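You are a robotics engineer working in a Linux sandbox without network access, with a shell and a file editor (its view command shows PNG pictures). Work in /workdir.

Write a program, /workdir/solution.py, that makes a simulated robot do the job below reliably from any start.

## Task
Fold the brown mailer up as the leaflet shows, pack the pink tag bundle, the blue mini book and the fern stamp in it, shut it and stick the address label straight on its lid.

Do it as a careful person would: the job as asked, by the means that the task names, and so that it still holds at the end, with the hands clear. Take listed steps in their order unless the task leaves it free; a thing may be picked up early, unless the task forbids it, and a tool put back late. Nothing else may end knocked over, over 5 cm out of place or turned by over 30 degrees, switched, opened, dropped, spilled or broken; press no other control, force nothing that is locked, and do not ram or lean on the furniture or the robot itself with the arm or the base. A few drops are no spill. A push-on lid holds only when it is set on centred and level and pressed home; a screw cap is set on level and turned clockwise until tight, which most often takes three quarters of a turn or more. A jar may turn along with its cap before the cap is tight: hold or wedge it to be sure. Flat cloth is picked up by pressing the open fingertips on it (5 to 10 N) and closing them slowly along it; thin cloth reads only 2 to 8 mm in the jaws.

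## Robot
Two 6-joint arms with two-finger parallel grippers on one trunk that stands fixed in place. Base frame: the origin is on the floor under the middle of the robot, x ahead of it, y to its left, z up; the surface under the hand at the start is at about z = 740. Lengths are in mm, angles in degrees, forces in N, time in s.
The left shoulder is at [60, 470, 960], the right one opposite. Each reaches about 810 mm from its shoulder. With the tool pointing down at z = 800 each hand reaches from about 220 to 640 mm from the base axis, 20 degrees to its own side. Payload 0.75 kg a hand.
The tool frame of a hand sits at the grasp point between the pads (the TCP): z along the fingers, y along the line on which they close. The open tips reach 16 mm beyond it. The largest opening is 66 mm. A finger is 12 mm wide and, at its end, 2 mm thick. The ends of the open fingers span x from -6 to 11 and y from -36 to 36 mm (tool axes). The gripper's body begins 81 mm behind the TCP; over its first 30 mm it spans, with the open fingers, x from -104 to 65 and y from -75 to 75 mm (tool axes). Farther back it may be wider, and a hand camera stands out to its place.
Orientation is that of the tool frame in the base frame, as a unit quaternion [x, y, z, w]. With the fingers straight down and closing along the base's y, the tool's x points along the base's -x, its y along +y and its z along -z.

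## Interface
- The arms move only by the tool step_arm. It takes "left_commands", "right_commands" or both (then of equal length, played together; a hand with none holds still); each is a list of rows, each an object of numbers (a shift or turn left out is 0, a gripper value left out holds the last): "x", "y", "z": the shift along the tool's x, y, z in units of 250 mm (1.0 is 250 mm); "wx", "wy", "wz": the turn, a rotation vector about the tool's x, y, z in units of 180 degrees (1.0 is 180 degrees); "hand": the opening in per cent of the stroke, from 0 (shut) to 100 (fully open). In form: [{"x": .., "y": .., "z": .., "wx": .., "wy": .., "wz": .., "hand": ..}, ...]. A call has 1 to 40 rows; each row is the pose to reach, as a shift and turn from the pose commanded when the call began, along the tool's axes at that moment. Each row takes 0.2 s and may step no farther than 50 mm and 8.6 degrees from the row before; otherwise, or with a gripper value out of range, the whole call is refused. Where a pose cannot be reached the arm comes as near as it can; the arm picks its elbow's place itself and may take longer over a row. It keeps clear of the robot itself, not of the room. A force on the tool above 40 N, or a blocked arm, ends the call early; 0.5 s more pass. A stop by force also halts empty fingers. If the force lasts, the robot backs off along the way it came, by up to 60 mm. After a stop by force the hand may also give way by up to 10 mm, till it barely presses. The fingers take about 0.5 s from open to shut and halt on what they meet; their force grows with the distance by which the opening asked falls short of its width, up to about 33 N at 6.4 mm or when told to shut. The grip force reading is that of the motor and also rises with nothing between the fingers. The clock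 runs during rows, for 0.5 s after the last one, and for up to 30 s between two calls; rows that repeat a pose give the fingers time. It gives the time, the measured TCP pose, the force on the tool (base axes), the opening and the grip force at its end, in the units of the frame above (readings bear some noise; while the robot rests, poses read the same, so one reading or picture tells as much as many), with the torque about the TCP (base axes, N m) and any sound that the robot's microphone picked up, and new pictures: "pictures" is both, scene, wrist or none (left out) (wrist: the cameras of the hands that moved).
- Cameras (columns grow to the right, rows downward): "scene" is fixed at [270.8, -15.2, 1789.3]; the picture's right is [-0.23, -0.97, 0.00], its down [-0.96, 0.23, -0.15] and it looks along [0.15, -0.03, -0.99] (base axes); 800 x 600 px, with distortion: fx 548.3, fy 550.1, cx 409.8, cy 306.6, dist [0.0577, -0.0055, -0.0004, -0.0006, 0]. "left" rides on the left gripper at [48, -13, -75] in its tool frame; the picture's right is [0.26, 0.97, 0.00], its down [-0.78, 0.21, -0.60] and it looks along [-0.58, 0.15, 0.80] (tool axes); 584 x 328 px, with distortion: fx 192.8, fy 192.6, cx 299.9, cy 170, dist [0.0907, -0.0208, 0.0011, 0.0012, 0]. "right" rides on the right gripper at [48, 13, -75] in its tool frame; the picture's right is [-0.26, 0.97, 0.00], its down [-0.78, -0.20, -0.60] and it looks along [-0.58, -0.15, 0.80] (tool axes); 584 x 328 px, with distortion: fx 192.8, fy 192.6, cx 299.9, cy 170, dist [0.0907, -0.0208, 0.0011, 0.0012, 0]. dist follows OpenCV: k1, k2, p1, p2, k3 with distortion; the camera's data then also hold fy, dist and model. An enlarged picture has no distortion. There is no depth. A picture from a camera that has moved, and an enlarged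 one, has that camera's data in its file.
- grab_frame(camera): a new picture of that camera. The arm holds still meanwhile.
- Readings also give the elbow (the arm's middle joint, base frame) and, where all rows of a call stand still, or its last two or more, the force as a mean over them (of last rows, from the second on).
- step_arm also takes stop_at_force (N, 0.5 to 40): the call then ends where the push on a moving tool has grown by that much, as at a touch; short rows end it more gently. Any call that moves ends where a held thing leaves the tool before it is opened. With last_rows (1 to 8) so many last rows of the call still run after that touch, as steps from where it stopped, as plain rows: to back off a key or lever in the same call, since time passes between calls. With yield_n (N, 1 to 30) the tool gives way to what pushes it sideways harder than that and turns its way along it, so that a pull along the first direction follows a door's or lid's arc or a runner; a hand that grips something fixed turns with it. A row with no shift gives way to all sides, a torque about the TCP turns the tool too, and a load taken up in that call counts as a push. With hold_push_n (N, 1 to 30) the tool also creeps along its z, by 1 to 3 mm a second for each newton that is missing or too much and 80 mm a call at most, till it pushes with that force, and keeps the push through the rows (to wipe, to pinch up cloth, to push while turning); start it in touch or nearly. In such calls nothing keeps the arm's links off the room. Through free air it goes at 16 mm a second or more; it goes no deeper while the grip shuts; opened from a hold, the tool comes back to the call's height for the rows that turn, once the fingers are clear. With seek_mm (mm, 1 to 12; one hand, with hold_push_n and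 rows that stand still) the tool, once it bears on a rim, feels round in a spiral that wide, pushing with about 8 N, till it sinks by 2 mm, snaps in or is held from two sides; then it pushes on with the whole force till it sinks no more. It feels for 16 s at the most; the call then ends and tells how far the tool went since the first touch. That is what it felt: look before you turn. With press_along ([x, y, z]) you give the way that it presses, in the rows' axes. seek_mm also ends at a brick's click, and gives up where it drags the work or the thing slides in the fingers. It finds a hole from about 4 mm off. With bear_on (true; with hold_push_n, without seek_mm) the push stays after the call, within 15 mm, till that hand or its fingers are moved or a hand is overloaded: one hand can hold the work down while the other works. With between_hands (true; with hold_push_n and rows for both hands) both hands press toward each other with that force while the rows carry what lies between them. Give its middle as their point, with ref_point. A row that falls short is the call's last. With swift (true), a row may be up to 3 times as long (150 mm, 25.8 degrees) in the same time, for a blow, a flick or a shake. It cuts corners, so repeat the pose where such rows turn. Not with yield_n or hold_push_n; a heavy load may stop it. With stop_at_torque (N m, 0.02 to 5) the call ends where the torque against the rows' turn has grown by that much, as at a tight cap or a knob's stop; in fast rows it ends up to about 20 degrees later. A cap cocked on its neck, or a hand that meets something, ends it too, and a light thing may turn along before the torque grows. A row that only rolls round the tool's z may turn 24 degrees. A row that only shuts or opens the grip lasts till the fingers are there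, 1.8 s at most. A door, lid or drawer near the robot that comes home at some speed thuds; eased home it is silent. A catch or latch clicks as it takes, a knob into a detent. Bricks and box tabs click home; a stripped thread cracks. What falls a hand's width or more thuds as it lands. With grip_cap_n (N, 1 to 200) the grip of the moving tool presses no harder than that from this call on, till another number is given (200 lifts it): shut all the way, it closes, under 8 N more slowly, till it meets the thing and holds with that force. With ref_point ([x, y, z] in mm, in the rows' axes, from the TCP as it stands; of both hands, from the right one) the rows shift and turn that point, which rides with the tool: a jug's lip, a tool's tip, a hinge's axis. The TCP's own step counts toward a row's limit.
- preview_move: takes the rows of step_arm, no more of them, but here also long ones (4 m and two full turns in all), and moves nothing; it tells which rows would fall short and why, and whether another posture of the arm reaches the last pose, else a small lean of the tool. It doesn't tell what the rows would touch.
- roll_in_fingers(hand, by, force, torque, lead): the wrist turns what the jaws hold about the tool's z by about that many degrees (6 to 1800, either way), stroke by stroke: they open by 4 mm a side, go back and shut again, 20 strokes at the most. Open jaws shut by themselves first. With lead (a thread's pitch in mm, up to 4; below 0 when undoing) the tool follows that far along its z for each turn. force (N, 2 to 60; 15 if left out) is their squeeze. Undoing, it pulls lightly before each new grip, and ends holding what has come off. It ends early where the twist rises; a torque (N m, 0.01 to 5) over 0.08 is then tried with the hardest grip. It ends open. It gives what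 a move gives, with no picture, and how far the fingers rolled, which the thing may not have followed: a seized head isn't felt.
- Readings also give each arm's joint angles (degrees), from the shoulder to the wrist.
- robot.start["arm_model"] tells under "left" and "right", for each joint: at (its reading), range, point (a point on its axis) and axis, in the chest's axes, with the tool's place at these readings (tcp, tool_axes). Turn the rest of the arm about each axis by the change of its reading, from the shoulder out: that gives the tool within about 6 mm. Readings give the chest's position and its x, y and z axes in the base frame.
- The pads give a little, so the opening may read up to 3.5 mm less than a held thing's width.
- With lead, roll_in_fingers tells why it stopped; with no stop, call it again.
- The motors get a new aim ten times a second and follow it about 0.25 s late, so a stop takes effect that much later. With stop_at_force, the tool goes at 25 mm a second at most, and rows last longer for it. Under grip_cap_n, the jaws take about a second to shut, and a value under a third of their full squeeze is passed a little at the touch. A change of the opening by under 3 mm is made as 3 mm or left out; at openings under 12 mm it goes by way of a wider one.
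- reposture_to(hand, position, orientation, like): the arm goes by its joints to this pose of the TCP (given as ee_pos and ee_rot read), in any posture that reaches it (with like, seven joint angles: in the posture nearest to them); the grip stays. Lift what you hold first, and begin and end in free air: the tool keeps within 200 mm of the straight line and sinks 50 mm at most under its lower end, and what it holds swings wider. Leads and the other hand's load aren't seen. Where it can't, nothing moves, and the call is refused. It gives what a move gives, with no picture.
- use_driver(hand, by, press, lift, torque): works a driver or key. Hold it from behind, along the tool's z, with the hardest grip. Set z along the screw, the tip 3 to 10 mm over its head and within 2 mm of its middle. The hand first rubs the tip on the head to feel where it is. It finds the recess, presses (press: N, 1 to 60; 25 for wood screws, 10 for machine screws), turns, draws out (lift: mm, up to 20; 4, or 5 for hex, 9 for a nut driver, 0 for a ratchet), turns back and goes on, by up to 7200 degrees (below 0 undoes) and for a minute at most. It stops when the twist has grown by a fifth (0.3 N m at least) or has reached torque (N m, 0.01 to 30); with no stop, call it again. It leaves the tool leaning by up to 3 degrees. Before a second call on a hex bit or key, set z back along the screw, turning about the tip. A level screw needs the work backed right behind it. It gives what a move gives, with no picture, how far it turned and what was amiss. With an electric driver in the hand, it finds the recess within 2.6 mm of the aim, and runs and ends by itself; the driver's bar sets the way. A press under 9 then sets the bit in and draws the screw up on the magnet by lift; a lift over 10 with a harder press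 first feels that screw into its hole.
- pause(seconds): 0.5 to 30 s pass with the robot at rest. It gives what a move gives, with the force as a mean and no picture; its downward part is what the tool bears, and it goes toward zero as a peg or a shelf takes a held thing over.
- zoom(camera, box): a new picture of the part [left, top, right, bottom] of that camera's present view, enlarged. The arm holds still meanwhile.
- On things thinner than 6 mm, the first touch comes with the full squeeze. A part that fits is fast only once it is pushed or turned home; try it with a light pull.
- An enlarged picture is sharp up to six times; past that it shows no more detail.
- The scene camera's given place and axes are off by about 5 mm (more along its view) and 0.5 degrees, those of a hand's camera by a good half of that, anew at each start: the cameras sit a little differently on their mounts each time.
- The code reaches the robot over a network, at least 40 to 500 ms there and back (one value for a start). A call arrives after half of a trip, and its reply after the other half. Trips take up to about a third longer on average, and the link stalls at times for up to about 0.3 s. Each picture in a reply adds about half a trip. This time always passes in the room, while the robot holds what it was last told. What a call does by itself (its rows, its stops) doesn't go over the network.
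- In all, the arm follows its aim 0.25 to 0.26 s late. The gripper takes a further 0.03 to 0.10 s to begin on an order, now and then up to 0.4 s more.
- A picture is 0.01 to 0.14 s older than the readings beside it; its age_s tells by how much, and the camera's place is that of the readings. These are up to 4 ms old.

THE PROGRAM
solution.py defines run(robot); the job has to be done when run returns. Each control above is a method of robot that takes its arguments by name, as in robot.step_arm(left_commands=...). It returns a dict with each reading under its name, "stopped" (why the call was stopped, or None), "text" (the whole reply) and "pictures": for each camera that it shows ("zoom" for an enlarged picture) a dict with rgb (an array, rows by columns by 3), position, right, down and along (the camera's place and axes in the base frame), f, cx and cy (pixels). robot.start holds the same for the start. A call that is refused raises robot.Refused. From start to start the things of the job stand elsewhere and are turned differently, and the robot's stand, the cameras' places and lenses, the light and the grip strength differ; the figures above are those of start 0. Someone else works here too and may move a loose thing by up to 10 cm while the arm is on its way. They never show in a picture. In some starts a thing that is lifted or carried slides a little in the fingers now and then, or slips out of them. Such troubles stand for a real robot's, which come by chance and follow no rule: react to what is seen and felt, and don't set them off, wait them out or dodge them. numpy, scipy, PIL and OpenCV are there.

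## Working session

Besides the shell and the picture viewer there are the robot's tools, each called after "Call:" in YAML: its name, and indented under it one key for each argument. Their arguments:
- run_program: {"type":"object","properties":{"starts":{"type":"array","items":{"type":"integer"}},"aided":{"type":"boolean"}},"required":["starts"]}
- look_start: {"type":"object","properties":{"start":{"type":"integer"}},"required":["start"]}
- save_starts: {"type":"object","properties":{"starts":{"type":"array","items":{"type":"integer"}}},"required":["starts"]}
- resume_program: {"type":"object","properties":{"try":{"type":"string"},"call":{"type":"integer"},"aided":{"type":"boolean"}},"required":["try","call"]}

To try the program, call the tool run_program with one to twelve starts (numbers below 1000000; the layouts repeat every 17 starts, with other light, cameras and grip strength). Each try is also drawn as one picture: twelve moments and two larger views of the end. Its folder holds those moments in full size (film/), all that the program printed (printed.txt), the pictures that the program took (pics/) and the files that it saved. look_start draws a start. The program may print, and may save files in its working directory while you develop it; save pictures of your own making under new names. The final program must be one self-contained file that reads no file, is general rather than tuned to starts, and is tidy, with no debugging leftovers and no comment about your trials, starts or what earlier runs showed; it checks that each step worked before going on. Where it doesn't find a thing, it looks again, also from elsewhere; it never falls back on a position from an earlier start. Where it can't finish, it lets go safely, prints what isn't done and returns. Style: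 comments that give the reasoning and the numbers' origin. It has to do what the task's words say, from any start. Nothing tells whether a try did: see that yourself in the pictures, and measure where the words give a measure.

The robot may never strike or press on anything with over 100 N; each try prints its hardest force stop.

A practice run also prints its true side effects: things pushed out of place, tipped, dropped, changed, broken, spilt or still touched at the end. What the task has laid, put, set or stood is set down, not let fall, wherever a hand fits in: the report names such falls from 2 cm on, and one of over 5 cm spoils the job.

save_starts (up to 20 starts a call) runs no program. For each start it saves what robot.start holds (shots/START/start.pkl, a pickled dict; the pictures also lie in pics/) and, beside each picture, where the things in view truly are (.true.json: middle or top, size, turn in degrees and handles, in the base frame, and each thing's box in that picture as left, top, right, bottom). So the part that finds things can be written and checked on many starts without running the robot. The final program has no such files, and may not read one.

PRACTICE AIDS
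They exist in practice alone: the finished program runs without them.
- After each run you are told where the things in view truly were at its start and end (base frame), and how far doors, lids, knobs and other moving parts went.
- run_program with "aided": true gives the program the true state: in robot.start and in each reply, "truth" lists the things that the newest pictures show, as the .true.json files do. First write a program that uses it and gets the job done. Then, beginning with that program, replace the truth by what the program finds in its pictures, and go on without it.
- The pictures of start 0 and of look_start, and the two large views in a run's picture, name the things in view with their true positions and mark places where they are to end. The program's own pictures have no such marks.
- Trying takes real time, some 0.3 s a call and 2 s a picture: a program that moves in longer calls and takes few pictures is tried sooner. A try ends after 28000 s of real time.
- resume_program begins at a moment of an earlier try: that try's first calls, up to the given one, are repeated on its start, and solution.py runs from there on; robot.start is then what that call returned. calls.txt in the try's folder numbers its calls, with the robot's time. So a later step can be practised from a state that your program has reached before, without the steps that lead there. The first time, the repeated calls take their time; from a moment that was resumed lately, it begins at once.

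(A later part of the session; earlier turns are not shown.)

```bash
cd /workdir && cat src/h_bench.py
```

```text
# ---------------------------------------------------------------- moves that all steps share
def lower_jaw(point, R):
    """Where the middle of the open fingertips is when the lower one of them is at this point."""
    return point + R[:, 1] * np.sign(R[2, 1]) * 100 * JAW


def named(part, arm):
    return part + (' L' if arm.sign > 0 else ' R')


def resistance(angle, length):
    """Moment in N mm with which a crease of this length resists its first folding."""
    return (0.45 * angle + 7) * length / 120


def overbend(rest):
    """How far to bend a crease, for some seconds, so that it springs back to this angle."""
    return rest / 0.64 + 8.3


class Site:
    """Where the mailer should lie for a step: near a given place, with these panels clear of the other things.

    The hands need the rectangles low (u from, to, v from, to) free of all things, and high free of the feeder.
    """

    def __init__(self, things, near, panels, low=(), high=(), dxs=(-10, 0, 10)):
        def filled(rectangles):
            return [(u, v, 0) for u0, u1, v0, v1 in rectangles
                    for u in np.linspace(u0, u1, 6) for v in np.linspace(v0, v1, 9)]
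        card = list(RIM_POINT[np.isin(RIM_PANEL, [NAMES.index(name) for name in panels])])
        card += [point * (0.5, 0.85, 1) for point in card[::3]]
        self.things, self.low, self.high = things, np.array(card + filled(low)), np.array(card + filled(low + high))
        x, y, yaw = near
        self.goal = min((Mailer(x + dx, y + dy, yaw) for dx in dxs for dy in range(-120, 121, 4)),
                        key=lambda place: abs(place.y - y) + 2 * abs(place.x - x) + 30 * self.crowding(place))

    def crowding(self, place):
        """By how much things are nearer than 18 mm. Nudging one that is to be packed matters the least."""
        def short(thing, points):
            return max(0, 18 - thing.gap(points @ place.R.T + place.at(0, 0, 0)))
        return sum(short(thing, self.low) / 2 if name in ITEMS else short(thing, self.high)
                   for name, thing in self.things.items())

    def suits(self, place, slack):
        """Toward the robot there is little to spare, and each degree of yaw brings an ear 2.5 mm nearer."""
        return (place.apart(self.goal) < slack and place.x - 2.5 * abs(place.yaw) > self.goal.x - 24
                and self.crowding(place) < self.crowding(self.goal) + slack / 3)


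class Bench(Robot):
    """The robot together with what it knows of the things before it.

    Places are given in mailer axes as for the left hand, and are mirrored for the right one.
    """

    def __init__(self, link):
        super().__init__(link)
        self.cameras = {arm: Shot(link.start['pictures'][arm.side if arm else 'scene'], arm)
                        for arm in (None, *self.arms)}
        self.mailer, self.scene_error, self.things = None, np.zeros(6), {}
        self.locked, self.packed, self.doubted, self.stuck, self.mishaps = set(), [], [], False, 0
        self.bent = {name: 151 for name in NAMES}      # how far each crease was last overbent
        # A hand is 'away', 'watching', 'working', or holds the mailer in the way that is named here.
        self.duty = {arm: 'away' for arm in self.arms}

    def other(self, arm):
        return self.right if arm is self.left else self.left

    def at(self, arm, u, v, w):
        return self.mailer.at(u, arm.sign * v, w)

    def along(self, arm, u, v, w):
        return self.mailer.R @ vec(u, arm.sign * v, w)

    def aim(self, arm, heading, tilt, roll=0):
        return self.mailer.R @ pointing(arm.sign * heading, tilt, arm.sign * roll)

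    def panel(self, name, folds):
        """Turn and shift of a panel if these creases were folded so."""
        Rs, ts = self.mailer.copy(folds).frames()
        return Rs[NAMES.index(name)], ts[NAMES.index(name)]

    def aside(self, arm):
        """Free air beside the mailer, where the hand may swing round without sweeping over anything."""
        return vec(320, arm.sign * max(270, 290 + arm.sign * self.mailer.y), TABLE + 235)

    def enter(self, arm, poses, opening):
        """Make ready beside the mailer for work that passes through these poses."""
        self.release(arm)
        self.swing(arm, self.aside(arm), poses[0][1], poses)
        arm.opening, self.duty[arm] = opening, 'working'

    def leave(self, arm, *via):
        self.move({arm: [(arm.pose()[0], None, None, FREE), *[(p,) for p in via], (self.aside(arm),)]}, partly=True)
        self.duty[arm] = 'away'

    def grip(self, arm, force):
        """Shut the jaws; under a cap on their force this takes about a second."""
        self.move({arm: [(None, None, 0)] + [()] * 4}, grip_cap_n=force)

    def ungrip(self, arm, opening):
        """Open the jaws, in a call of its own so that they are clear before the hand moves."""
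        self.move({arm: [(None, None, opening, FREE), (), ()]}, grip_cap_n=200)

    def release(self, *arms):
        """Take these hands off the mailer if they are holding it."""
        for arm in arms:
            if self.duty[arm] in ('away', 'watching', 'working'):
                continue
            if self.duty[arm] in ('front wall', 'side wall'):
                self.move({arm: [(arm.pose()[0], None, None, FREE), ()]})
                self.ungrip(arm, 45)
            out = self.along(arm, 0, 30, 55) if self.duty[arm] == 'wall top' else 100 * Z
            self.leave(arm, arm.pose()[0] + out)

    def let_go(self):
        """After a mishap: open the working hands, draw them back along their fingers, and clear the table."""
        for arm in sorted(self.arms, key=lambda arm: self.duty[arm] != 'working'):
            if self.duty[arm] == 'working':
                arm.carrying = False
                tip, R = arm.pose()
                self.move({arm: [(tip, R, None, FREE)]})
                self.ungrip(arm, min(100, arm.width / (2 * JAW) + 30))
                back = tip - 60 * R[:, 2] * (tip[2] < TABLE + 200)
                self.leave(arm, back, back + max(0, TABLE + 150 - back[2]) * Z)
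            self.release(arm)

    def until(self, done, step, tries=4):
        """Repeat a step, which begins from whatever the cameras last showed, until its work is done."""
        trouble = 'no progress'
        for _ in range(tries):
            if done():
                return
            try:
                step()
                self.mishaps = 0
            except Failed as failure:
                trouble, self.mishaps = failure, self.mishaps + 1
                # Steps nest; after this many mishaps in a row, more tries would only push things about.
                if self.mishaps > 6:
                    raise
                print('%s; letting go and looking again' % failure)
                self.let_go()
                if self.mailer:
                    self.look(self.mailer.folds)
        if not done():
            raise Failed(trouble)

    # ------------------------------------------------------------ looking
    def watch(self, arm):
        """Turn the hand's camera toward the mailer, with the fingers out of the way below it."""
        if self.duty[arm] == 'away':
            self.swing(arm, self.aside(arm), pointing(-78 * arm.sign, 16, 180))
            self.move({arm: [(None, None, 100)]})
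            self.duty[arm] = 'watching'

    def shots(self, points):
        """Enlarged pictures of these points, from the scene camera and from the hands that are free."""
        for arm in self.arms:
            self.watch(arm)
        return [close_up(self, arm, points) for arm in (None, *self.arms) if not arm or self.duty[arm] == 'watching']

    def look(self, expected=None):
        """Measure the mailer anew. The creases that are named have moved, probably to these angles."""
        self.mailer = track(self, self.mailer.copy(expected), list(expected or ()))

    def moved(self):
        """Look, and give up the step if the mailer is no longer where the hands took it to be."""
        before = self.mailer
        self.mailer = track(self, before, []).copy(before.folds)
        if self.mailer.apart(before) > 20:
            raise Failed('the mailer has moved')

    # ------------------------------------------------------------ holding
    def press(self, spots, force):
        """Set the shut fingertips of one hand or both down on the card: {arm: (point, tool axes)}."""
        # A leaning fingertip touches with its corner, 6 mm from its middle.
        low = {arm: point + 6 * abs(R[2, 0]) * Z for arm, (point, R) in spots.items()}
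        for arm, (point, R) in spots.items():
            self.enter(arm, [(point + 100 * Z, R), (point, R)], 0)
        self.move({arm: [(p + 100 * Z,), (p + 8 * Z,)] for arm, p in low.items()})
        self.settle(*spots)
        self.move({arm: [(p - Z,), (None, None, None, -force * Z)] for arm, p in low.items()}, step=4)

    def spot(self, arm, place, attitude=None, goal=None):
        """A point on the flat card and the tool's axes; by default the hand leans toward its shoulder."""
        point = self.at(arm, *place, CARD)
        if attitude:
            return point, self.aim(arm, *attitude)
        end = (goal or self.mailer).at(place[0], arm.sign * place[1], CARD)
        reach = point - arm.points[1]
        choices = [pointing(np.degrees(np.arctan2(reach[1], reach[0])), tilt) for tilt in (62, 70, 78, 86, 54)]
        return point, arm.choose(choices, lambda R: [(p, R) for p in (point + 100 * Z, point, end, end + 100 * Z)])

    def hold(self, arm, place, attitude=None, force=14):
        """Pin the card to the mat with one fingertip."""
        if self.duty[arm] != (place, force):
            self.press({arm: self.spot(arm, place, attitude)}, force)
            self.duty[arm] = (place, force)
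            self.moved()

    def carry(self, arm, goal):
        """Slide the box, one of whose walls is between the jaws, to the goal."""
        tip, R = arm.pose()
        self.move({arm: [(tip, R, 0, -2 * Z), (), ()]}, grip_cap_n=25)
        self.move({arm: [(goal.at(*self.mailer.local(tip)), goal.R @ self.mailer.R.T @ R), (), ()]}, step=8)
        self.mailer = goal.copy(self.mailer.folds)

    def clamp(self, arm, goal=None):
        """Pinch the front wall and bear down on it, which keeps the box from sliding and from turning."""
        if self.duty[arm] == 'front wall' and not goal:
            return
        tip, R = self.at(arm, -61.5, 36, 54), self.aim(arm, -90, 55, 180)
        self.enter(arm, [(tip + 70 * Z, R), (tip, R)], 50)
        self.move({arm: [(tip + 70 * Z,), (tip,)]})
        self.settle(arm)
        self.grip(arm, 25)
        if not 0.8 < arm.width < 7:
            raise Failed('the front wall is not between the jaws')
        if goal:
            self.carry(arm, goal)
        self.move({arm: [(None, None, None, -10 * Z), ()]})
        self.duty[arm] = 'front wall'
        self.moved()

    def steady(self, arm):
        """Bear down on the top of a side wall, the one place that the closing lid leaves free."""
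        if self.duty[arm] == 'wall top':
            return
        tip, R = self.at(arm, -22, 91, 77), self.aim(arm, -90, 58, 180)
        self.enter(arm, [(tip, R)], 60)
        self.move({arm: [(self.at(arm, -22, 125, 130),), (tip + 8 * Z,)]})
        self.settle(arm)
        self.move({arm: [(tip,), (None, None, None, -10 * Z), ()]}, step=4)
        self.duty[arm] = 'wall top'
        self.moved()

    # ------------------------------------------------------------ placing
    def slide(self, goal):
        """Slide the blank toward the goal under two fingertips, which grip card better than card grips the mat."""
        start = self.mailer
        # The back ears are far from the robot's platform; once they are up, the side strips serve.
        spot = ((98, 116), None) if start.folds['back'] < 10 else ((5, 152), (-90, 60))
        self.press({arm: self.spot(arm, *spot, goal) for arm in self.arms}, 4)
        paths, ends = {}, {}
        for arm in self.arms:
            place = (*start.local(arm.pose()[0])[:2], arm.pose(arm.aim)[0][2] - TABLE)
            way = [Mailer(start.x + t * (goal.x - start.x), start.y + t * (goal.y - start.y),
                          start.yaw + t * (goal.yaw - start.yaw)).at(*place) for t in (0.02, 0.25, 0.5, 0.75, 1)]
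            paths[arm] = [(p, None, None, 2.5 * unit(way[-1] - way[0]) - 4 * Z) for p in way] + [()]
            ends[arm] = way[-1]
        self.move(paths, step=6)
        for _ in range(3):
            short = {arm: (ends[arm] - arm.pose()[0]) * vec(1, 1, 0) for arm in self.arms}
            if max(map(np.linalg.norm, short.values())) < 3:
                break
            self.move({arm: [(arm.pose(arm.aim)[0] + short[arm],), ()] for arm in self.arms}, step=4)
        self.mailer = goal.copy(start.folds)
        self.move({arm: [(arm.pose()[0], None, None, FREE), (arm.pose()[0] + 100 * Z,), (self.aside(arm),)]
                   for arm in self.arms})
        self.duty = {arm: 'away' for arm in self.arms}

    def place(self, site, slack):
        """Bring the mailer to the site, unless it is near enough already."""
        def once():
            raised = [arm for arm in self.arms if self.mailer.folds[named('outer', arm)] > 10]
            if raised:
                self.release(*self.arms)
                self.clamp(next(arm for arm in self.arms if arm in self.locked or arm not in raised), site.goal)
                self.release(*self.arms)
            else:
                self.slide(site.goal)
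            self.look()
        if not site.suits(self.mailer, slack):
            self.until(lambda: site.suits(self.mailer, 0.7 * slack), once, 5)
```

```bash
cd /workdir && cat src/i_fold.py
```

```text
# ---------------------------------------------------------------- folding the box
# Where a fingertip pins the mailer down, how the hand stands (heading, tilt, roll), and the force.
STRIP_HOLD = ((-30, 205), (-90, 72, -90), 12)
EAR_HOLD = ((-20, 118), (-90, 86, 180), 10)
BOTTOM_HOLD = ((-25, 36), (-90, 74, 180), 14)
STRIPS = ('inner L', 'outer L', 'outer R', 'inner R')
WING_EDGE = (200, 145.2)        # where a wing of the lid is widest


def height(b, arm, name, edge):
    """How high a point on the edge of a panel is above the table."""
    return b.mailer.point(name, edge[0], arm.sign * edge[1])[2] - TABLE


def hook(b, arm, name, edge, inward, width, attitude, top, hold):
    """Lift the edge of a panel that lies flat, so that a finger can get under it afterwards.

    No finger is thin enough to slip under the card. So one slides along the mat up to the edge
    while the other hand pins the blank, and as long as it pushes toward the crease, friction
    lets it take the edge along on an arc. The panel keeps about a third of that bend.
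    """
    other, push = b.other(arm), 7
    b.hold(other, *hold, force=18)
    R, d = b.aim(arm, *attitude), b.along(arm, *inward, 0)
    foot = b.at(arm, *edge, 0)

    def finger(point, force=None):
        return lower_jaw(point, R), R, None, force
    b.enter(arm, [finger(foot)], 100)
    b.move({arm: [finger(foot - 5 * d + 90 * Z), finger(foot - 5 * d + 8 * Z)]})
    b.settle(arm)
    b.move({arm: [finger(foot - 5 * d, -3 * Z), ()]}, step=3)
    b.move({arm: [finger(foot, push * d - 3 * Z), (), ()], other: [(None, None, None, -3 * d - 18 * Z)]})
    # The edge slips off a finger that keeps moving, but stays on one that halts every few millimetres.
    for a in range(3, top + 1, 3):
        spoke = Z * sind(a) - d * cosd(a)
        b.move({arm: [finger(foot + width * d + 0.5 * Z + (width - 0.8) * spoke, -push * spoke)]})
    out = foot - 15 * d
    b.move({arm: [(arm.pose()[0], None, None, FREE), finger(out + (width * sind(top) + 5) * Z), finger(out + 100 * Z)],
            other: [(other.pose()[0], None, None, -10 * Z)]}, step=12)
    b.leave(arm)
    b.release(other)
    b.look({name: 0.55 * (top - 15)})


def raise_front(b):
    """Push the front wall up and over, far enough for it to spring back upright."""
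    # From x = 395 on, the hand at the wall's edge clears the robot's platform.
    b.place(Site(b.things, (412, -10, 0), NAMES, dxs=(0, 10)), 15)
    # Both hands reach farthest near the robot's middle line.
    arm, other, v = b.left, b.right, np.clip(10 - b.mailer.y, 28, 70)
    edge = (-134, v)
    if height(b, arm, 'front', edge) < 15:
        return hook(b, arm, 'front', edge, (1, 0), 72.5, (0, 77, -90), 48, ((38, -v), (-90, 55, -90)))
    b.hold(other, (40, 60), (-90, 55, -90))
    R, ahead, start = b.aim(arm, 0, 80, -90), b.mailer.R[:, 0], b.mailer.folds['front']

    def against(a):
        """At first the wall's edge rides on the finger; beyond upright the tip bears on its face."""
        r, off, past = (72, 0, 10 + a / 8) if a < 90 else (55, 2.5, 0)
        spoke, normal = Z * sind(a) - ahead * cosd(a), ahead * sind(a) + Z * cosd(a)
        point = b.at(arm, -61.5, max(v, 45), CARD / 2) + r * spoke - off * normal + past * R[:, 2]
        return lower_jaw(point, R), R, None, resistance(a, 180) / r * normal + ahead * max(0, 1 - a / 90)
    # The jaws' play takes 8 degrees off the bend; a second go adds what the first fell short by.
    top = b.bent['front'] = min(163, b.bent['front'] + (88 - start) / 0.64 if start > 70 else overbend(88) + 8)
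    before = against(start)[0] - 8 * ahead
    b.enter(arm, [(before, R), against(top)], 100)
    b.move({arm: [(before + 80 * Z,), (before,)]})
    b.move({arm: [against(a) for a in np.linspace(start, 86, 12)]}, step=6)
    b.move({arm: [against(a) for a in np.linspace(95, top, 7)]}, step=10)
    b.settle(arm)
    b.wait(12)
    b.move({arm: [(against(a)[0], R, None, FREE) for a in (140, 125, 110, 96, 70)]}, step=10)
    b.leave(arm, against(70)[0] + 70 * Z)
    b.release(other)
    b.look({'front': 86, 'front ear L': -15, 'front ear R': -15})


def back_site(b):
    """The hand that is to reach behind the back wall, and a site on its side, if things leave room there."""
    sites = {b.left: Site(b.things, (316, 35, 2), STRIPS, dxs=(0,)),
             b.right: Site(b.things, (316, -30, -2), STRIPS, high=((90, 200, -245, -100),), dxs=(0,))}
    return max(sites.items(), key=lambda option: option[0].sign * option[1].goal.y)


def on_wing(b, arm, wall, lid, wing, opening=0):
    """A pose with the lower finger under the lid's wing, 33 mm from its crease, if the creases were folded so."""
    R, t = b.panel(named('wing', arm), {'back': wall, 'lid': lid, named('wing', arm): wing})
    return (R @ vec(WING_EDGE[0], arm.sign * 114.7, JAW * opening or CARD / 2) + t,
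            R @ pointing(-90 * arm.sign, 0, -90 * arm.sign), opening)


def take_wing(b, arm, later):
    """Slip a finger under a wing, lift it a little and shut the jaws on it."""
    wall, lid = b.mailer.folds['back'], b.mailer.folds['lid']
    # While the lid is near the table, the hand has to come at a slant, and bends the wing up to that slant.
    slant = np.interp(wall, (15, 55), (1, 0))
    (plane, t), R = b.panel('lid', {}), pointing(-90 * arm.sign, 42 * slant, -90 * arm.sign)
    below = min(height(b, arm, 'lid', WING_EDGE) - CARD / 2, 15)
    under = [(plane @ lower_jaw(vec(WING_EDGE[0], arm.sign * v, w - below), R) + t, plane @ R)
             for v, w in ((160, 70), (155, 8), (150, 3.5), (115, 3.5))]
    lift = [(max(a, wall), max(a / 2, lid), wing * slant) for a, wing in ((0, 38), (8, 36), (16, 30))]
    b.enter(arm, [*under, on_wing(b, arm, *lift[0]), *later], 100)
    b.move({arm: under[:2]})
    b.settle(arm)
    b.move({arm: under[2:]}, step=5)
    b.move({arm: [on_wing(b, arm, *folds, 100) for folds in lift]}, step=8)
    b.move({arm: [on_wing(b, arm, *lift[-1], opening) for opening in (80, 60, 40, 25, 12, 0, 0, 0, 0)]})
    if not 0.8 < arm.width < 7:
        raise Failed('the wing is not between the jaws')


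def raise_back(b):
    """Raise the back wall by a wing of the lid, which keeps the lid in line with the wall."""
    # At x = 322 the lid is within reach, and a hand on a side strip still clears the platform.
    flat = [name for name in NAMES if not name.startswith('front')]
    b.place(Site(b.things, (322, back_site(b)[1].goal.y, 1), flat), 20)
    arm = b.left if b.mailer.y > -40 else b.right
    other, name = b.other(arm), named('wing', arm)
    if height(b, arm, name, WING_EDGE) < 7:
        return hook(b, arm, name, WING_EDGE, (0, -1), 63.5, (-90, 68, -90), 30, ((200, 20), None))

    def over(a, push=False):
        """The jaws pull the lid taut and turn less than it does; both keep it from folding forward."""
        pull, lag, wing = [np.interp(a, (60, 76, 145), values) for values in ((0, 2, 8), (0, 4, 16), (6, -6, -10))]
        tip, R = on_wing(b, arm, a, 0, wing)[0], on_wing(b, arm, a, -lag, wing)[1]
        force = resistance(a, 180) / 73 * b.along(arm, -sind(a), 0, cosd(a)) - Z
        return tip + pull * b.along(arm, cosd(a), 0, sind(a)), R, 0, push * force

    def withdraw():
        b.ungrip(arm, 100)
        tip, R = arm.pose(arm.aim)
        b.leave(arm, tip - 50 * R[:, 2], tip - 50 * R[:, 2] + 90 * Z)
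    wall, lid, strip_hold = b.mailer.folds['back'], b.mailer.folds['lid'], (*STRIP_HOLD[:2], 7)
    top = 144       # at 150 degrees the lid would meet the front wall
    # A wall that lies low would take the blank up with it, unless the bottom itself is held.
    b.hold(other, *(((-15, 45), (-90, 66)) if wall < 60 else strip_hold))
    take_wing(b, arm, [over(a) for a in (73, top, 97)])
    b.move({arm: [on_wing(b, arm, a, 12 - a / 4, 39.6 - 0.6 * a) for a in range(20, 77, 8) if a > min(wall, 75)]},
           step=12)
    # A wing that is held by its very edge twists the jaws apart, and the lid would fold in place of the wall.
    # For the next go the other hand stays, since with its wall half raised the blank would rock back onto the lid.
    if not 0.8 < arm.width < (3 if lid < 8 else 7):
        withdraw()
        return b.look({'back': max(wall, 22), 'lid': lid, name: 10})
    # The wall is about to sweep over the bottom, so the other hand moves out to the strip.
    # Meanwhile the wall is eased back, or its spring would slide the blank away.
    b.move({arm: [on_wing(b, arm, 55, 4, 8)]}, step=12)
    b.mailer.folds.update({'back': 55, 'lid': 4, name: 8})
    b.hold(other, *strip_hold)
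    b.move({arm: [over(a, True) for a in np.linspace(65, top, 13)],
            other: [(None, None, None, b.along(arm, 1.5, 0, -7))]}, step=12, grip_cap_n=14)
    b.settle(arm)
    b.wait(12)
    b.move({arm: [over(a) for a in np.linspace(top - 10, 97, 5)]}, step=12)
    withdraw()
    b.release(other)
    b.look({'back': 82, 'lid': 0, name: 0})


def bend_back(b):
    """Press the back wall over with the fingertips: through the lid it cannot be bent far enough to stay."""
    arm, site = back_site(b)
    start, top = b.mailer.folds['back'] - 3, b.bent['back'] + 5

    def against(a, off=3, out=0):
        """The fingers come round the ear from behind, and stand up as the wall goes down."""
        heading, tilt, r = [np.interp(a, (85, 110, 150), values) for values in
                            ((-135, -133, -125), (22, 34, 60), (58, 56, 54))]
        point = b.mailer.copy({'back': a}).point('back', 61.5 + r, arm.sign * 75, -off)
        return point + b.along(arm, 0, out, out / 2), b.aim(arm, heading, tilt)

    def poses():
        return [against(start, 20, 105), against(start, 20)] + [against(a) for a in (start, 110, top)]
    b.place(site, 60 if arm.posture_for(poses())[0] > 3 else 14)
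    b.hold(b.other(arm), *STRIP_HOLD)
    b.enter(arm, poses(), 0)
    b.move({arm: poses()[:3]})
    # Past 137 degrees the ears bear on the side strips, and the wall takes a much harder push.
    b.move({arm: [(*against(a), None, np.interp(a, (95, 137, 150), (0, 2.5, 6)) * b.along(arm, -sind(a), 0, cosd(a)))
                  for a in np.linspace(start, top, 12)]}, step=6)
    b.settle(arm)
    b.wait(12)
    b.bent['back'] = top
    b.move({arm: [(*against(a), None, FREE) for a in np.linspace(top - 8, 82, 9)]
            + [against(82, 20), against(82, 20, 105)]}, step=8)
    b.leave(arm)
    b.release(b.other(arm))
    b.look({'back': 89, 'front': 84, 'lid': 0, 'back ear L': -20, 'back ear R': -20})


def hold_for_ear(b, arm):
    """The hand that comes behind the right back ear needs room beside the feeder."""
    b.place(Site(b.things, (342, -5, 0), STRIPS, high=((60, 170, -262, -200),)), 26)
    b.hold(b.other(arm), *EAR_HOLD)


def fold_back_ear(b, arm):
    """Push a back ear round with the fingertips; the wing above it leaves no room for a grip."""
    name = named('back ear', arm)
    hold_for_ear(b, arm)
    start = b.mailer.folds[name]
    top = b.bent[name] = min(162, b.bent[name] + (89 - start) / 0.64 if start > 70 else overbend(89) + 6)

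    def behind(a, off=4, back=0):
        """Steep at first, to keep the camera above the feeder; then flat and low, under the wing.

        The push makes the wall lean back by some degrees.
        """
        heading, tilt, w, lean = [np.interp(a, (0, 30, 60, 90, 120, 155), values) for values in (
            (-105, -95, -85, -84, -82, -77), (52, 43, 38, 36, 32, 31), (32, 32, 30, 27, 23, 22), (0, 0, 2, 4, 5, 5))]
        R, wall = b.aim(arm, heading, tilt), min(b.mailer.folds['back'], 90 - lean)
        return b.mailer.copy({name: a, 'back': wall}).point(name, 61.5 + w, arm.sign * 137.7, -off) - back * R[:, 2], R
    b.enter(arm, [behind(a) for a in (start, 60, top, 80)], 0)
    b.move({arm: [(behind(start, 16, 40)[0] + 70 * Z * (start < 40),), behind(start, 16, 18), behind(start, 16)]})
    b.settle(arm)
    b.move({arm: [(*behind(a), None, resistance(a, 68) / 48 * unit(behind(a + 1)[0] - behind(a)[0]))
                  for a in np.linspace(start, top, 12)]}, step=8)
    b.settle(arm)
    b.wait(12)
    b.move({arm: [(*behind(a), None, FREE) for a in np.linspace(top - 8, 80, 6)] + [behind(80, 8, 80)]}, step=12)
    b.leave(arm)
    b.look({name: 89, 'back': 84})


def fold_front_ear(b, arm):
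    """Take a front ear between the jaws, which keeps its wall from leaning, and overbend it."""
    name = named('front ear', arm)
    hold_for_ear(b, arm)
    start, leaning = b.mailer.folds[name] + 8, b.mailer.folds['front']

    def grip(a, opening=0):
        """The jaws stand the wall up as they turn; leaning 7 degrees toward the crease spares the wrist some roll."""
        place = b.mailer.copy({name: a, 'front': np.interp(a, (start, start + 40), (leaning, 87))})
        R, _ = b.panel(name, {name: a, 'front': 87})
        return (place.point(name, -103.5, arm.sign * 132.7),
                R @ axes((cosd(7), arm.sign * sind(7), 0), arm.sign * Z), opening)
    tip, R, _ = grip(start)
    top = b.bent[name] = min(160, b.bent[name] + (97 - start) / 0.64 if start > 78 else overbend(89) + 3)
    # At the end of the arc the wrist may run out of roll; the jaws then stay a little behind the ear.
    turned = arm.choose(np.arange(top, 130, -2), lambda top: [grip(a) for a in (start, 100, top)], 2.5)
    b.enter(arm, [grip(a) for a in (start, 100, turned, 90)], 55)
    b.move({arm: [(tip - 60 * R[:, 2] + 60 * Z,), (tip - 60 * R[:, 2],), (tip,)]})
    b.settle(arm)
    b.move({arm: [grip(start, opening) for opening in (50, 30, 15, 0, 0, 0)]})
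    if not 0.8 < arm.width < 7:
        raise Failed('the ear is not between the jaws')
    b.move({arm: [(grip(a)[0], grip(min(a, turned))[1]) for a in np.linspace(start, top, 14)[1:]]}, step=12)
    b.settle(arm)
    b.wait(12)
    b.move({arm: [grip(a) for a in np.linspace(top - 16, 90, 6)]}, step=12)
    b.ungrip(arm, 40)
    tip, R, _ = grip(90)
    b.leave(arm, tip - 60 * R[:, 2], tip - 60 * R[:, 2] + 60 * Z)
    b.look({name: 89, 'front': 87})


def leaning_wall(b):
    """Below 85 degrees a wall lifts its ears into the side walls' way; beyond 90.5 it is in their way itself."""
    return next((wall for wall in ('back', 'front') if abs(b.mailer.folds[wall] - 87.6) > 2.4), None)


def set_wall(b, arm, wall, angle):
    """Move a wall with the jaws loosely astride it: within some 15 degrees, friction keeps a crease as it is put."""
    start, opening = b.mailer.folds[wall], 40
    name, point, z = {'back': (named('wing', arm), (200, 98), (-sind(25), -cosd(25))),
                      'front': ('front', (-125, 45), (sind(60), -cosd(60)))}[wall]

    def astride(a, lead=0, back=0):
        R, t = b.panel(name, {wall: a})
        fingers = vec(z[0], arm.sign * z[1], 0)
        tool = R @ axes(fingers, Z)
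        return (R @ (vec(point[0], arm.sign * point[1], CARD / 2 + lead) - back * fingers) + t,
                tool @ turn(180 * Z) if tool[2, 0] > 0 else tool)
    b.enter(arm, [astride(start, back=80), astride(start), astride(angle)], opening)
    b.move({arm: [astride(start, back=80), astride(start)]}, step=15)
    b.move({arm: [astride(angle, np.sign(angle - start) * (JAW * opening - CARD / 2))]}, step=2)
    b.settle(arm)
    b.move({arm: [astride(angle), astride(angle, back=80)]}, step=10)
    b.leave(arm)
    b.look({wall: angle, 'lid': b.mailer.folds['lid']})


def curl_strip(b, arm):
    """Get a finger under a side strip, grip its end and crease the outer wall by standing it up."""
    outer, top, inner = (named(part, arm) for part in ('outer', 'top', 'inner'))

    def grip(a, bend, opening=0):
        """The hand swivels toward the robot as it rises, so as to pass in front of the lid."""
        R, t = b.panel(inner, {outer: a, top: 8, inner: bend})
        return (R @ vec(-35, arm.sign * 211.1, JAW * opening or CARD / 2) + t,
                R @ pointing(-90 * arm.sign, 0, -90 * arm.sign) @ turn(-min(a / 5, 11) * Y), opening)
    R = b.aim(arm, -90, 55, -90)
    under = [(lower_jaw(b.at(arm, -35, v, w), R), R) for v, w in ((258, 70), (252, 9), (249, 3.5), (228, 4), (212, 18))]
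    upright = arm.choose((91, 85, 79, 73), lambda a: [under[0], grip(45, 26), grip(a, 47 - 0.46 * a)], 4)
    rise = [grip(a, 47 - 0.46 * a) for a in np.linspace(15, upright, 6)]
    b.enter(arm, under + rise, 100)
    b.move({arm: under[:2]})
    b.settle(arm)
    b.move({arm: under[2:] + [grip(2, 45, 100)]}, step=8)
    b.move({arm: [grip(2, 45, opening) for opening in (80, 60, 40, 25, 12, 0, 0, 0, 0)]})
    if not 0.8 < arm.width < 7:
        raise Failed('the side strip is not between the jaws')
    b.move({arm: rise}, step=10)
    b.wait(6)
    b.move({arm: [grip(upright - 16, 10), grip(55, 15)]}, step=12)
    b.ungrip(arm, 50)
    tip, R, _ = grip(55, 15)
    b.leave(arm, tip - 55 * R[:, 2], b.at(arm, -35, 250, 130))
    b.look({outer: 50, top: 5, inner: 20})


def astride(b, arm, v, w, tilt, opening, finger=1, skew=0):
    """A pose with the jaws across a side wall and the outer (1) or inner (-1) fingertip at v, w."""
    R = b.aim(arm, skew - 90, tilt, 90)
    inward = R[:, 1] * np.sign(R[:, 1] @ b.along(arm, 0, -1, 0))
    return b.at(arm, -10, v, w) + finger * JAW * opening * inward, R, opening


def roll_strip(b, arm):
    """Roll the strip over the ears and squeeze the double wall until its tabs click into the bottom."""
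    outer, top, inner = (named(part, arm) for part in ('outer', 'top', 'inner'))
    # The inner finger pushes a straight strip up, rides over it and draws its end down; the outer one then
    # backs the wall. A strip that has been rolled before hangs over the ears, and the outer finger alone stands it up.
    # The push begins just above the wall's top: any higher, the inner panel alone would fold.
    _, v, w = np.abs(b.mailer.local(b.mailer.point(outer, 0, arm.sign * 179, 6)))
    straight = [(*pose, -1) for pose in (
        (v + 55, 170, 85, 60), (v + 55, w, 82, 60), (v + 8, w, 80, 60), (125, 80, 76, 80), (101, 83, 74, 100),
        (92, 81, 73, 100), (88, 75, 72, 100), (83, 74, 71, 100), (68, 78, 66, 100), (48, 80, 61, 100))]
    rolled = [(*pose, 100, 1) for pose in ((185, 130, 74), (180, 60, 70), (148, 51, 62), (124, 55, 62), (110, 58, 63),
                                           (96, 55, 64))]
    backed = [(96, 45, 64, 100, 1), (96, 30, 72, 92, 1)]
    way = (rolled if b.mailer.folds[top] + b.mailer.folds[inner] > 55 else straight) + backed
    square = astride(b, arm, 90, 20, 89, 0)

    def skewed(way):
        return arm.choose([[astride(b, arm, *pose, skew) for pose in way] for skew in range(0, 30, 4)],
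                          lambda path: path + [square])
    path = skewed(way)
    b.enter(arm, path + [square], path[0][2])
    b.move({arm: path[:2]})
    b.move({arm: path[2:5]}, step=8)
    b.settle(arm)
    b.move({arm: path[5:8]}, step=2)
    b.move({arm: path[7:]}, step=8)
    b.release(b.other(arm))
    b.look({outer: 88, top: 75, inner: 45})
    heard, stalled = b.clicks, 0
    for attempt in range(7):
        b.move({arm: [astride(b, arm, 96, 29, 82, 67), astride(b, arm, 96, 22, 89, 50)]}, step=6)
        b.settle(arm)
        b.move({arm: [astride(b, arm, 90, 20, 84 if attempt else 89, 0)] + [()] * 5}, step=6, grip_cap_n=30)
        # Three layers of card read under 10.2 mm: the tabs are then over their slots, and the fingers rub them in.
        for depth, force in ((0, 8), (2, 14), (4, 20)):
            if b.clicks < heard + 2 and arm.width < 10.2 and arm.pose()[0][2] > TABLE + 16:
                b.move({arm: [(*astride(b, arm, 90, 20 - depth, 89, 0), -force * Z), (), ()]}, step=3, grip_cap_n=10)
        if b.clicks > heard:
            b.move({arm: [(None, square[1])]})
            b.mailer.folds.update({outer: 90, top: 82, inner: 98})
            b.duty[arm] = 'side wall'
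            b.locked.add(arm)
            return b.look()
        # Where the tabs have stalled on the bottom, each fresh squeeze sets the creases a little further.
        stalled += arm.width < 10.2
        b.move({arm: [(None, None, None, FREE), astride(b, arm, 96, 30, 80, 80), (), ()]})
        b.look({top: 60, inner: 80})
        if stalled == 3 and b.clicks == heard:
            break
    # The strip's spring would lift the box along with the fingers, so the box is held while they leave.
    b.move({arm: skewed(rolled + backed)[-1:]}, step=8)
    b.look({outer: 80, top: 50, inner: 70})
    b.hold(b.other(arm), *BOTTOM_HOLD)
    b.move({arm: skewed(rolled + backed)[::-1]}, step=8, partly=True)
    b.leave(arm)
    b.look({outer: 51, top: 40, inner: 50})


def side_site(b):
    """Where the mailer leaves room for the work on the next side strip, or for what follows the last."""
    if not b.locked:
        far, near = (Site(b.things, (x, np.clip(b.mailer.y, -30, 30), 0), STRIPS, low=((-55, 10, 246, 285),))
                     for x in (342, 322))
        # Far to the right, the left hand has no reach to spare.
        return far if far.goal.y > -70 else near
    if len(b.locked) == 1:
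        return Site(b.things, (342, 25, 0), ('bottom', 'outer R', 'inner R'), high=((-60, 15, -350, -246),))
    return Site(b.things, HOME, ('bottom',))


def build_side(b, arm):
    """Take the next step with a side strip."""
    inner, edge = named('inner', arm), (-10, 243.4)
    if height(b, arm, inner, edge) < 8.5 and b.mailer.folds[named('outer', arm)] < 25:
        b.place(side_site(b), 26)
        return hook(b, arm, inner, edge, (0, -1), 74, (-90, 68, -90), 54, ((-19, 50), EAR_HOLD[1]))
    if b.mailer.folds[named('outer', arm)] < 25:
        b.hold(b.other(arm), *BOTTOM_HOLD)
        return curl_strip(b, arm)
    for _ in range(3):
        b.place(side_site(b), 60)
        if leaning_wall(b) and not b.locked:
            set_wall(b, b.other(arm), leaning_wall(b), 88)
    b.hold(b.other(arm), *BOTTOM_HOLD)
    roll_strip(b, arm)
    if arm in b.locked:
        b.carry(arm, side_site(b).goal)
        b.release(arm)
        b.look()


def fold_box(b):
    """The leaflet's first four steps: front and back wall, ears, outer walls, inner walls."""
    def fold(name):
        return b.mailer.folds[name]
    b.until(lambda: fold('front') > (75 if b.bent['front'] > 162 else 84.5), lambda: raise_front(b), 12)
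    b.until(lambda: fold('back') > 60 and fold('lid') < 20, lambda: raise_back(b), 12)
    b.until(lambda: fold('back') > 86 or b.bent['back'] > 159, lambda: bend_back(b))
    # Until the sides go up, the lid leans back, out of the hands' way.
    b.until(lambda: fold('back') < 83, lambda: set_wall(b, b.left, 'back', 76))
    for arm in b.arms:
        for name, step in ((named('back ear', arm), fold_back_ear), (named('front ear', arm), fold_front_ear)):
            b.until(lambda: fold(name) > (75 if b.bent[name] > 159 else 84), lambda: step(b, arm), 5)
    for arm in b.arms:
        b.until(lambda: arm in b.locked, lambda: build_side(b, arm), 10)
```

```bash
cd /workdir && cat src/j_pack.py
```

```text
# ---------------------------------------------------------------- packing and shutting
def off_centre(b, arm, name):
    """How far a thing in the jaws is off their middle along its length, as far as the hand's camera can tell."""
    tip, R = arm.pose()
    meant = Thing(tip + (ITEMS[name][2] / 2 - 5) * Z, np.degrees(np.arctan2(R[1, 0], R[0, 0])), ITEMS[name])
    seen = spot_thing(b, close_up(b, arm, meant.corners(30)), name, meant, 40, 0.7, (-4, 0, 4))
    return abs((seen.centre - meant.centre) @ R[:, 0]) if seen else 0


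def pack(b, name):
    """Lay one thing in the middle of the box, on top of those that are there."""
    arm = b.left
    b.release(arm)
    thing = find(b, name)
    if np.all(np.abs(b.mailer.local(thing.centre)[:2]) < (55, 80)):
        # It is in the box already, as when it has slipped out of the fingers there.
        return b.packed.append(name)

    def hand(heading):
        """Leaning by 8 degrees keeps the camera clear of the open lid."""
        return pointing(heading, 82, 180)

    def way_in():
        level = CARD + sum(ITEMS[done][2] for done in b.packed)
        return [(b.mailer.at(4, v, w), hand(b.mailer.yaw))
                for v, w in ((190, 130), (0, 115), (0, level + 13), (0, level + 5))]

    def way_up(flip):
        return [(thing.centre + (w - thing.size[2] / 2) * Z, hand(thing.yaw + flip)) for w in (120, 30, 5)]
    rating, q, flip = max(((*arm.posture_for(way_up(flip) + way_up(flip)[:1] + way_in()), flip)
                           for flip in (0, 180)), key=lambda option: option[0])
    if rating < -2:
        raise Failed('the %s is out of reach' % name)
    b.repose(arm, q)
    b.duty[arm], arm.opening = 'working', min(100, (thing.size[1] + 20) / (2 * JAW))
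    b.move({arm: [(way_up(flip)[0][0] - 50 * Z,)]})
    thing = confirm(b, arm, name)
    above, near, down = way_up(flip)
    b.move({arm: [near]})
    b.settle(arm)
    b.move({arm: [down]}, step=8)
    b.settle(arm)
    b.grip(arm, 8)

    def held():
        # The pads give by up to 3.5 mm.
        if not -5 < arm.width - thing.size[1] < 4:
            raise Failed('the %s is not between the jaws' % name)
    held()
    # Front and back wall leave 118 mm between them.
    if off_centre(b, arm, name) > (118 - thing.size[0]) / 2:
        raise Failed('the %s is gripped too far from its middle' % name)
    arm.carrying = True
    b.move({arm: [above] + way_in()[:1]}, step=20)
    held()
    b.look()
    _, over, near, down = way_in()
    b.move({arm: [over]}, step=20)
    b.settle(arm)
    held()
    b.move({arm: [near]}, step=12)
    b.settle(arm)
    b.move({arm: [down, (None, None, None, -2 * Z), ()]}, step=4)
    held()
    arm.carrying = False
    b.ungrip(arm, (thing.size[1] + 10) / (2 * JAW))
    b.leave(arm, over[0], way_in()[0][0])
    b.moved()
    b.packed.append(name)


def fold_flap(b):
    """Crease the tuck flap no further than tucking needs: its spring is what holds the lid shut."""
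    arm = b.left
    b.clamp(b.right, Mailer(*HOME) if b.mailer.apart(Mailer(*HOME)) > 15 else None)

    def grip(a, flip, opening=0, back=0):
        R, t = b.panel('flap', {'flap': a})
        z = vec(-sind(15), -cosd(15), 0)
        return R @ (vec(300, 62, CARD / 2) - back * z) + t, R @ axes(z, flip * Z), opening
    start, top = b.mailer.folds['flap'], 112
    flip = max((1, -1), key=lambda flip: arm.posture_for(
        [grip(start, flip, back=90)] + [grip(a, flip) for a in (start, 55, top)])[0])
    b.enter(arm, [grip(start, flip, back=90)] + [grip(a, flip) for a in (start, 55, top, 62)], 60)
    b.move({arm: [grip(start, flip, 60, back) for back in (90, 30, 0)]})
    b.settle(arm)
    b.move({arm: [grip(start, flip, opening) for opening in (40, 20, 0, 0, 0)]})
    if not 0.8 < arm.width < 7:
        raise Failed('the flap is not between the jaws')
    b.move({arm: [grip(a, flip) for a in np.linspace(start, top, 13)[1:]]}, step=12)
    b.settle(arm)
    b.move({arm: [grip(a, flip) for a in np.linspace(top - 10, 62, 5)]}, step=12)
    b.ungrip(arm, 40)
    b.leave(arm, grip(62, flip, back=90)[0])
    b.look({'flap': 60, 'lid': b.mailer.folds['lid']})


def fold_wing(b, arm):
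    """Push a wing round with one finger, then squeeze it flat on the lid so that it stays past square."""
    name = named('wing', arm)
    b.clamp(b.other(arm))
    lid, t = b.panel('lid', {})
    R = lid @ axes(vec(-sind(25), -arm.sign * cosd(25), 0), Z)
    R = R @ turn(180 * Z) if R[2, 0] > 0 else R

    def behind(a, out=0, push=False):
        """The front finger behind the wing; while pushing it leads by what the lid and the arm give."""
        r = np.interp(a, (0, 60, 90, 140), (52, 54, 50, 45))
        lead, force = np.interp(a, (-15, 15, 60, 100), (0, 7, 7, 0)), np.interp(a, (-15, 15, 140), (0, 0.8, 1.2))
        point = vec(194, arm.sign * (81.7 + r * cosd(a) + out), CARD / 2 + r * sind(a) + push * lead - 100 * JAW)
        return lid @ point + t, R, 100, push * force * lid @ vec(0, -arm.sign * sind(a), cosd(a))
    start = min(b.mailer.folds[name], 90) - 15
    sweep = [behind(a, push=True) for a in np.linspace(start, 135, 11)[1:]]
    b.enter(arm, sweep, 100)
    b.move({arm: [behind(start, 70), behind(start)]})
    b.settle(arm)
    b.move({arm: sweep}, step=10)
    flat = lid @ vec(194, arm.sign * 42, 1.5 * CARD) + t
    b.move({arm: [(flat, R, 30, FREE), (flat, R, 0), (), ()]}, step=6, grip_cap_n=6)
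    b.wait(3)
    if not 4 < arm.width < 14:
        raise Failed('wing and lid are not between the jaws')
    b.ungrip(arm, 30)
    b.move({arm: [behind(135), behind(110), behind(90), behind(90, 70)]}, step=12)
    b.leave(arm)
    b.look({name: 100, 'lid': b.mailer.folds['lid']})


def shut_lid(b):
    """One hand spans lid and flap, swings them down and tucks the flap in behind the front wall."""
    arm = b.right
    b.steady(b.left)

    def lid_spot(a, r, off=0):
        return b.mailer.copy({'lid': a}).point('lid', 255 - r, -25, -off)

    def span(rear, front, tilt):
        d = (rear - front) @ b.mailer.R
        R = b.mailer.R @ turn(Y * np.degrees(np.arctan2(-d[2], d[0]))) @ pointing(90, tilt)
        return (rear + front) / 2, R, min(100, np.linalg.norm(d) / (2 * JAW))

    def both(a, flap, r, off=0, tilt=66):
        """One fingertip on the lid, r from the flap's crease, and one on the flap."""
        return span(lid_spot(a, r, off), b.mailer.copy({'lid': a, 'flap': flap}).point('flap', 295, -25, 0), tilt)

    def lid_only(a, r):
        return span(lid_spot(a, r), lid_spot(a, r) - b.mailer.R @ vec(66, 0, 6), 66)
    start = b.mailer.folds['lid']
    swing = [both(a, 86 + a / 5, 12 + a * a / 90) for a in (10, 25, 40, 48) if a > start + 4]
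    # The open lid is at the end of the arm's reach, and leaning toward the shoulder gains some.
    choices = [both(start, 86 + start / 5, 12 + max(start, 0) ** 2 / 90, 8, tilt) for tilt in (66, 60, 54, 48)]
    first = arm.choose(choices, lambda pose: [(pose[0] + 42 * Z, pose[1]), pose])
    b.enter(arm, [(first[0] + 42 * Z, first[1]), first, *swing, both(66, 120, 40), lid_only(90, 25)], first[2])
    b.move({arm: [(b.at(arm, 20, 200, 235),), (first[0] + 42 * Z,)]})
    b.move({arm: [first] + swing}, step=8)
    if start < 52 or b.mailer.folds['flap'] < 85:
        # The flap must be at 106 degrees as it passes the front wall; the jaws' play takes up the rest.
        tuck = [both(50, 108, 40), both(50, 124, 38), ()] + [both(a, 124, 38) for a in (55, 60, 66)]
        b.move({arm: tuck + [(), both(66, 100, 40)]}, step=5)
    b.move({arm: [lid_only(67, 38), lid_only(70, 36)]}, step=5)
    # A flap that stands on the front wall stops the lid at 59 degrees, 16 mm short.
    if arm.miss()[2] > 11:
        raise Failed('the flap has caught on the front wall')
    b.mailer.folds.update(lid=68, flap=105)
    b.moved()
    b.move({arm: [lid_only(72, 35), lid_only(80, 30), lid_only(88, 25)]}, step=5)
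    b.move({arm: [(*lid_only(90, 25), -8 * Z), (), ()]}, step=3)
    b.leave(arm, lid_only(90, 25)[0] + 100 * Z)
    b.release(b.left)
    b.look({'lid': 91, 'flap': 88})


def shut_box(b):
    b.look()
    b.until(lambda: b.mailer.folds['flap'] > 45, lambda: fold_flap(b))
    for arm in b.arms:
        b.until(lambda: b.mailer.folds[named('wing', arm)] > 88, lambda: fold_wing(b, arm))
    b.release(*b.arms)
    b.look()
    b.until(lambda: b.mailer.folds['back'] + b.mailer.folds['lid'] > 175, lambda: shut_lid(b))


# ---------------------------------------------------------------- the label
LAYING = 50     # slope of the hand that lays the label, steep enough to keep it off the platform


def label_hand(heading, slope, swivel):
    """Jaws on the faces of a label that slopes down along its length; the fingers come in askew by swivel."""
    return pointing(heading, slope, 90) @ turn(Y * swivel)


def raised(length, angle, slope):
    """Where the fingertips are from the label's middle, when this much of its far 60 mm stands up at this angle.

    The near 30 mm stay in line with the fingers, which hold 12 mm of them.
    """
    return vec(length - 15, 0, 0) + length * vec(-cosd(angle), 0, sind(angle)) + 18 * vec(-cosd(slope), 0, sind(slope))


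def on_lid(b, u, w):
    """A point over the middle line of the label's place."""
    return b.mailer.at(u, LABEL_PLACE, LID_TOP + w)


def peel_label(b, arm):
    """Peel the label off the feeder by its free end; gives the swivel with which it is held."""
    label = find(b, 'label')

    def poses(slope, swivel):
        R, under = label_hand(label.yaw, slope, swivel), label.at(-27, 0)
        return [(p, R) for p in (under - 40 * R[:, 2] + 90 * Z, under - 40 * R[:, 2], under, under + 160 * Z)]

    def rating(choice):
        least, q = arm.posture_for(poses(*choice))
        for pose in poses(*choice) if least > 0 else ():
            q = arm.solve(*pose, q)
            least = min(least, arm.headroom(q) - 8)
        return min(least, 7)
    # Where the feeder stands near the robot's platform, the hand has to come more steeply.
    slope, swivel = max(((slope, swivel) for slope in (46, 54, 62) for swivel in (0, 14, -14)), key=rating)
    way = poses(slope, swivel)
    b.swing(arm, *way[0], way[1:])
    b.duty[arm], arm.opening = 'working', 56
    b.move({arm: [way[1]]})
    b.settle(arm)
    label = confirm(b, arm, 'label')
    way = poses(slope, swivel)
    b.move({arm: way[1:3]}, step=8)
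    b.settle(arm)
    # The hand rises as it shuts, so that the lower finger lifts the label's end without sliding on the glue.
    b.move({arm: [(None, None, 42), (), ()]})
    b.move({arm: [(label.at(*raised(0, 0, slope) * (1, 1, part)), None, 42 - 32 * part)
                  for part in (0.25, 0.5, 0.75, 1)]})
    b.grip(arm, 10)
    b.move({arm: [(label.at(*raised(length, 36, slope)),) for length in (5, 10, 20, 30, 45, 60)]
            + [(label.at(*raised(60, 36, slope) + (-20, 0, 16)),)]}, step=4)
    b.move({arm: way[3:]}, step=15)
    return swivel


def label_in_hand(b, arm, swivel):
    """Show the label to the other hand's camera; gives how far it has slid along and across, and its true swivel."""
    other, heading = b.other(arm), 65
    b.swing(arm, on_lid(b, 0, 140) - 110 * Y, label_hand(heading, LAYING, swivel))
    b.watch(other)
    b.move({other: [(b.aside(other) + vec(40, -70, 110),)]})
    b.settle(arm)
    # The label sags by 5 degrees, and its middle is 33 mm beyond the fingertips.
    (tip, R), plane = arm.pose(), turn(Z * heading) @ turn(Y * (LAYING + 5))
    middle = tip + 33 * plane[:, 0]
    shot = close_up(b, other, middle + 70 * np.array([X, Z, -X, -Z]))
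    score, shift, skew = recognise(shot, shot.view(None), 'label', middle, plane, 20, 0.7, range(-25, 26))
    b.leave(other)
    if score > CONVINCING and np.linalg.norm(shift) < 17:
        return turn(-skew * Z) @ (33 * X + shift) - 33 * X, swivel - skew * np.sign(R[2, 1])
    if arm.width < 0.25:
        raise Failed('the label is not in the hand')
    return np.zeros(3), swivel


def stick_label(b):
    """Set the label's far end down on the lid and lay the rest down from there."""
    arm, other = b.right, b.left
    swivel = peel_label(b, arm)
    b.look()
    slid, swivel = label_in_hand(b, arm, swivel)
    R, shift = label_hand(b.mailer.yaw, LAYING, swivel), b.mailer.R @ turn(Y * LAYING) @ slid
    b.swing(arm, on_lid(b, 0, 160), R, [(on_lid(b, u, w), R) for u, w in ((0, 70), (-27, 15), (-56, 13))])
    b.move({arm: [(on_lid(b, 0, 100),)]}, step=15)
    # Under its own weight the label hangs at 57 degrees.
    for angle, above in ((57, 8), (57, 0), (42, 0), (28, 0), (14, 0), (2, 0)):
        u, _, w = raised(60, angle, LAYING)
        b.move({arm: [(on_lid(b, u, w + above) - shift, R)]}, step=4)
        b.settle(arm, within=2)
    # The other hand holds the label down while the finger slides out from under the glue.
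    b.press({other: (on_lid(b, 26, 0), b.aim(other, -100, 54))}, 5)
    b.duty[other] = 'lid'
    b.ungrip(arm, 15)
    b.move({arm: [(on_lid(b, u, w) - shift,) for u, w in ((-32, 13), (-44, 12), (-56, 13))]}, step=3)
    b.leave(arm, on_lid(b, -60, 55), b.mailer.at(-50, -150, 150))
    b.stuck = True


def smooth_label(b):
    """Press the label down all over, two spots at a time, from the middle outward."""
    arm = b.left
    b.release(arm)
    b.look()
    meant = Thing(on_lid(b, 0, 0), b.mailer.yaw, SIZES['label'])
    label = inspect(b, None, 'label', meant) or inspect(b, arm, 'label', meant)
    R = b.aim(arm, -90, 66)
    b.enter(arm, [(on_lid(b, 0, 5), R)], 0)
    b.move({arm: [(on_lid(b, 0, 55),)]})
    for v in (0, 21, -21):
        for u, opening in ((0, 40), (7, 100), (-7, 100)):
            spot = (label or meant).at(u, v, 1)
            b.move({arm: [(spot + 10 * Z, R, opening)]}, step=10)
            b.move({arm: [(spot,), (None, None, None, -6 * Z), (), (None, None, None, FREE), (spot + 10 * Z,)]}, step=4)
    b.leave(arm, arm.pose()[0] + 60 * Z)
    if not label:
        raise Failed('the label was not seen in its place on the lid')
    print('The label lies %.0f degrees off straight.' % abs(label.yaw - meant.yaw))


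def run(robot):
    b = Bench(robot)
    steps = [('finding the things', survey), ('folding the mailer', fold_box),
             *[('packing the ' + name, lambda b, name=name: b.until(lambda: name in b.packed, lambda: pack(b, name), 6))
               for name in ITEMS],
             ('shutting the mailer', shut_box),
             ('sticking the label on', lambda b: b.until(lambda: b.stuck, lambda: stick_label(b))),
             ('smoothing the label', smooth_label)]
    for i, (_, step) in enumerate(steps):
        try:
            step(b)
        except (Failed, robot.Refused) as trouble:
            print('Stopped: %s. Not done: %s.' % (trouble, ', '.join(what for what, _ in steps[i:])))
            # A hand that is stopped on its way out gets another go from where it then is.
            for _ in range(3):
                with suppress(Failed, robot.Refused):
                    b.let_go()
            return
    print('The mailer is folded, packed, shut and labelled.')
```

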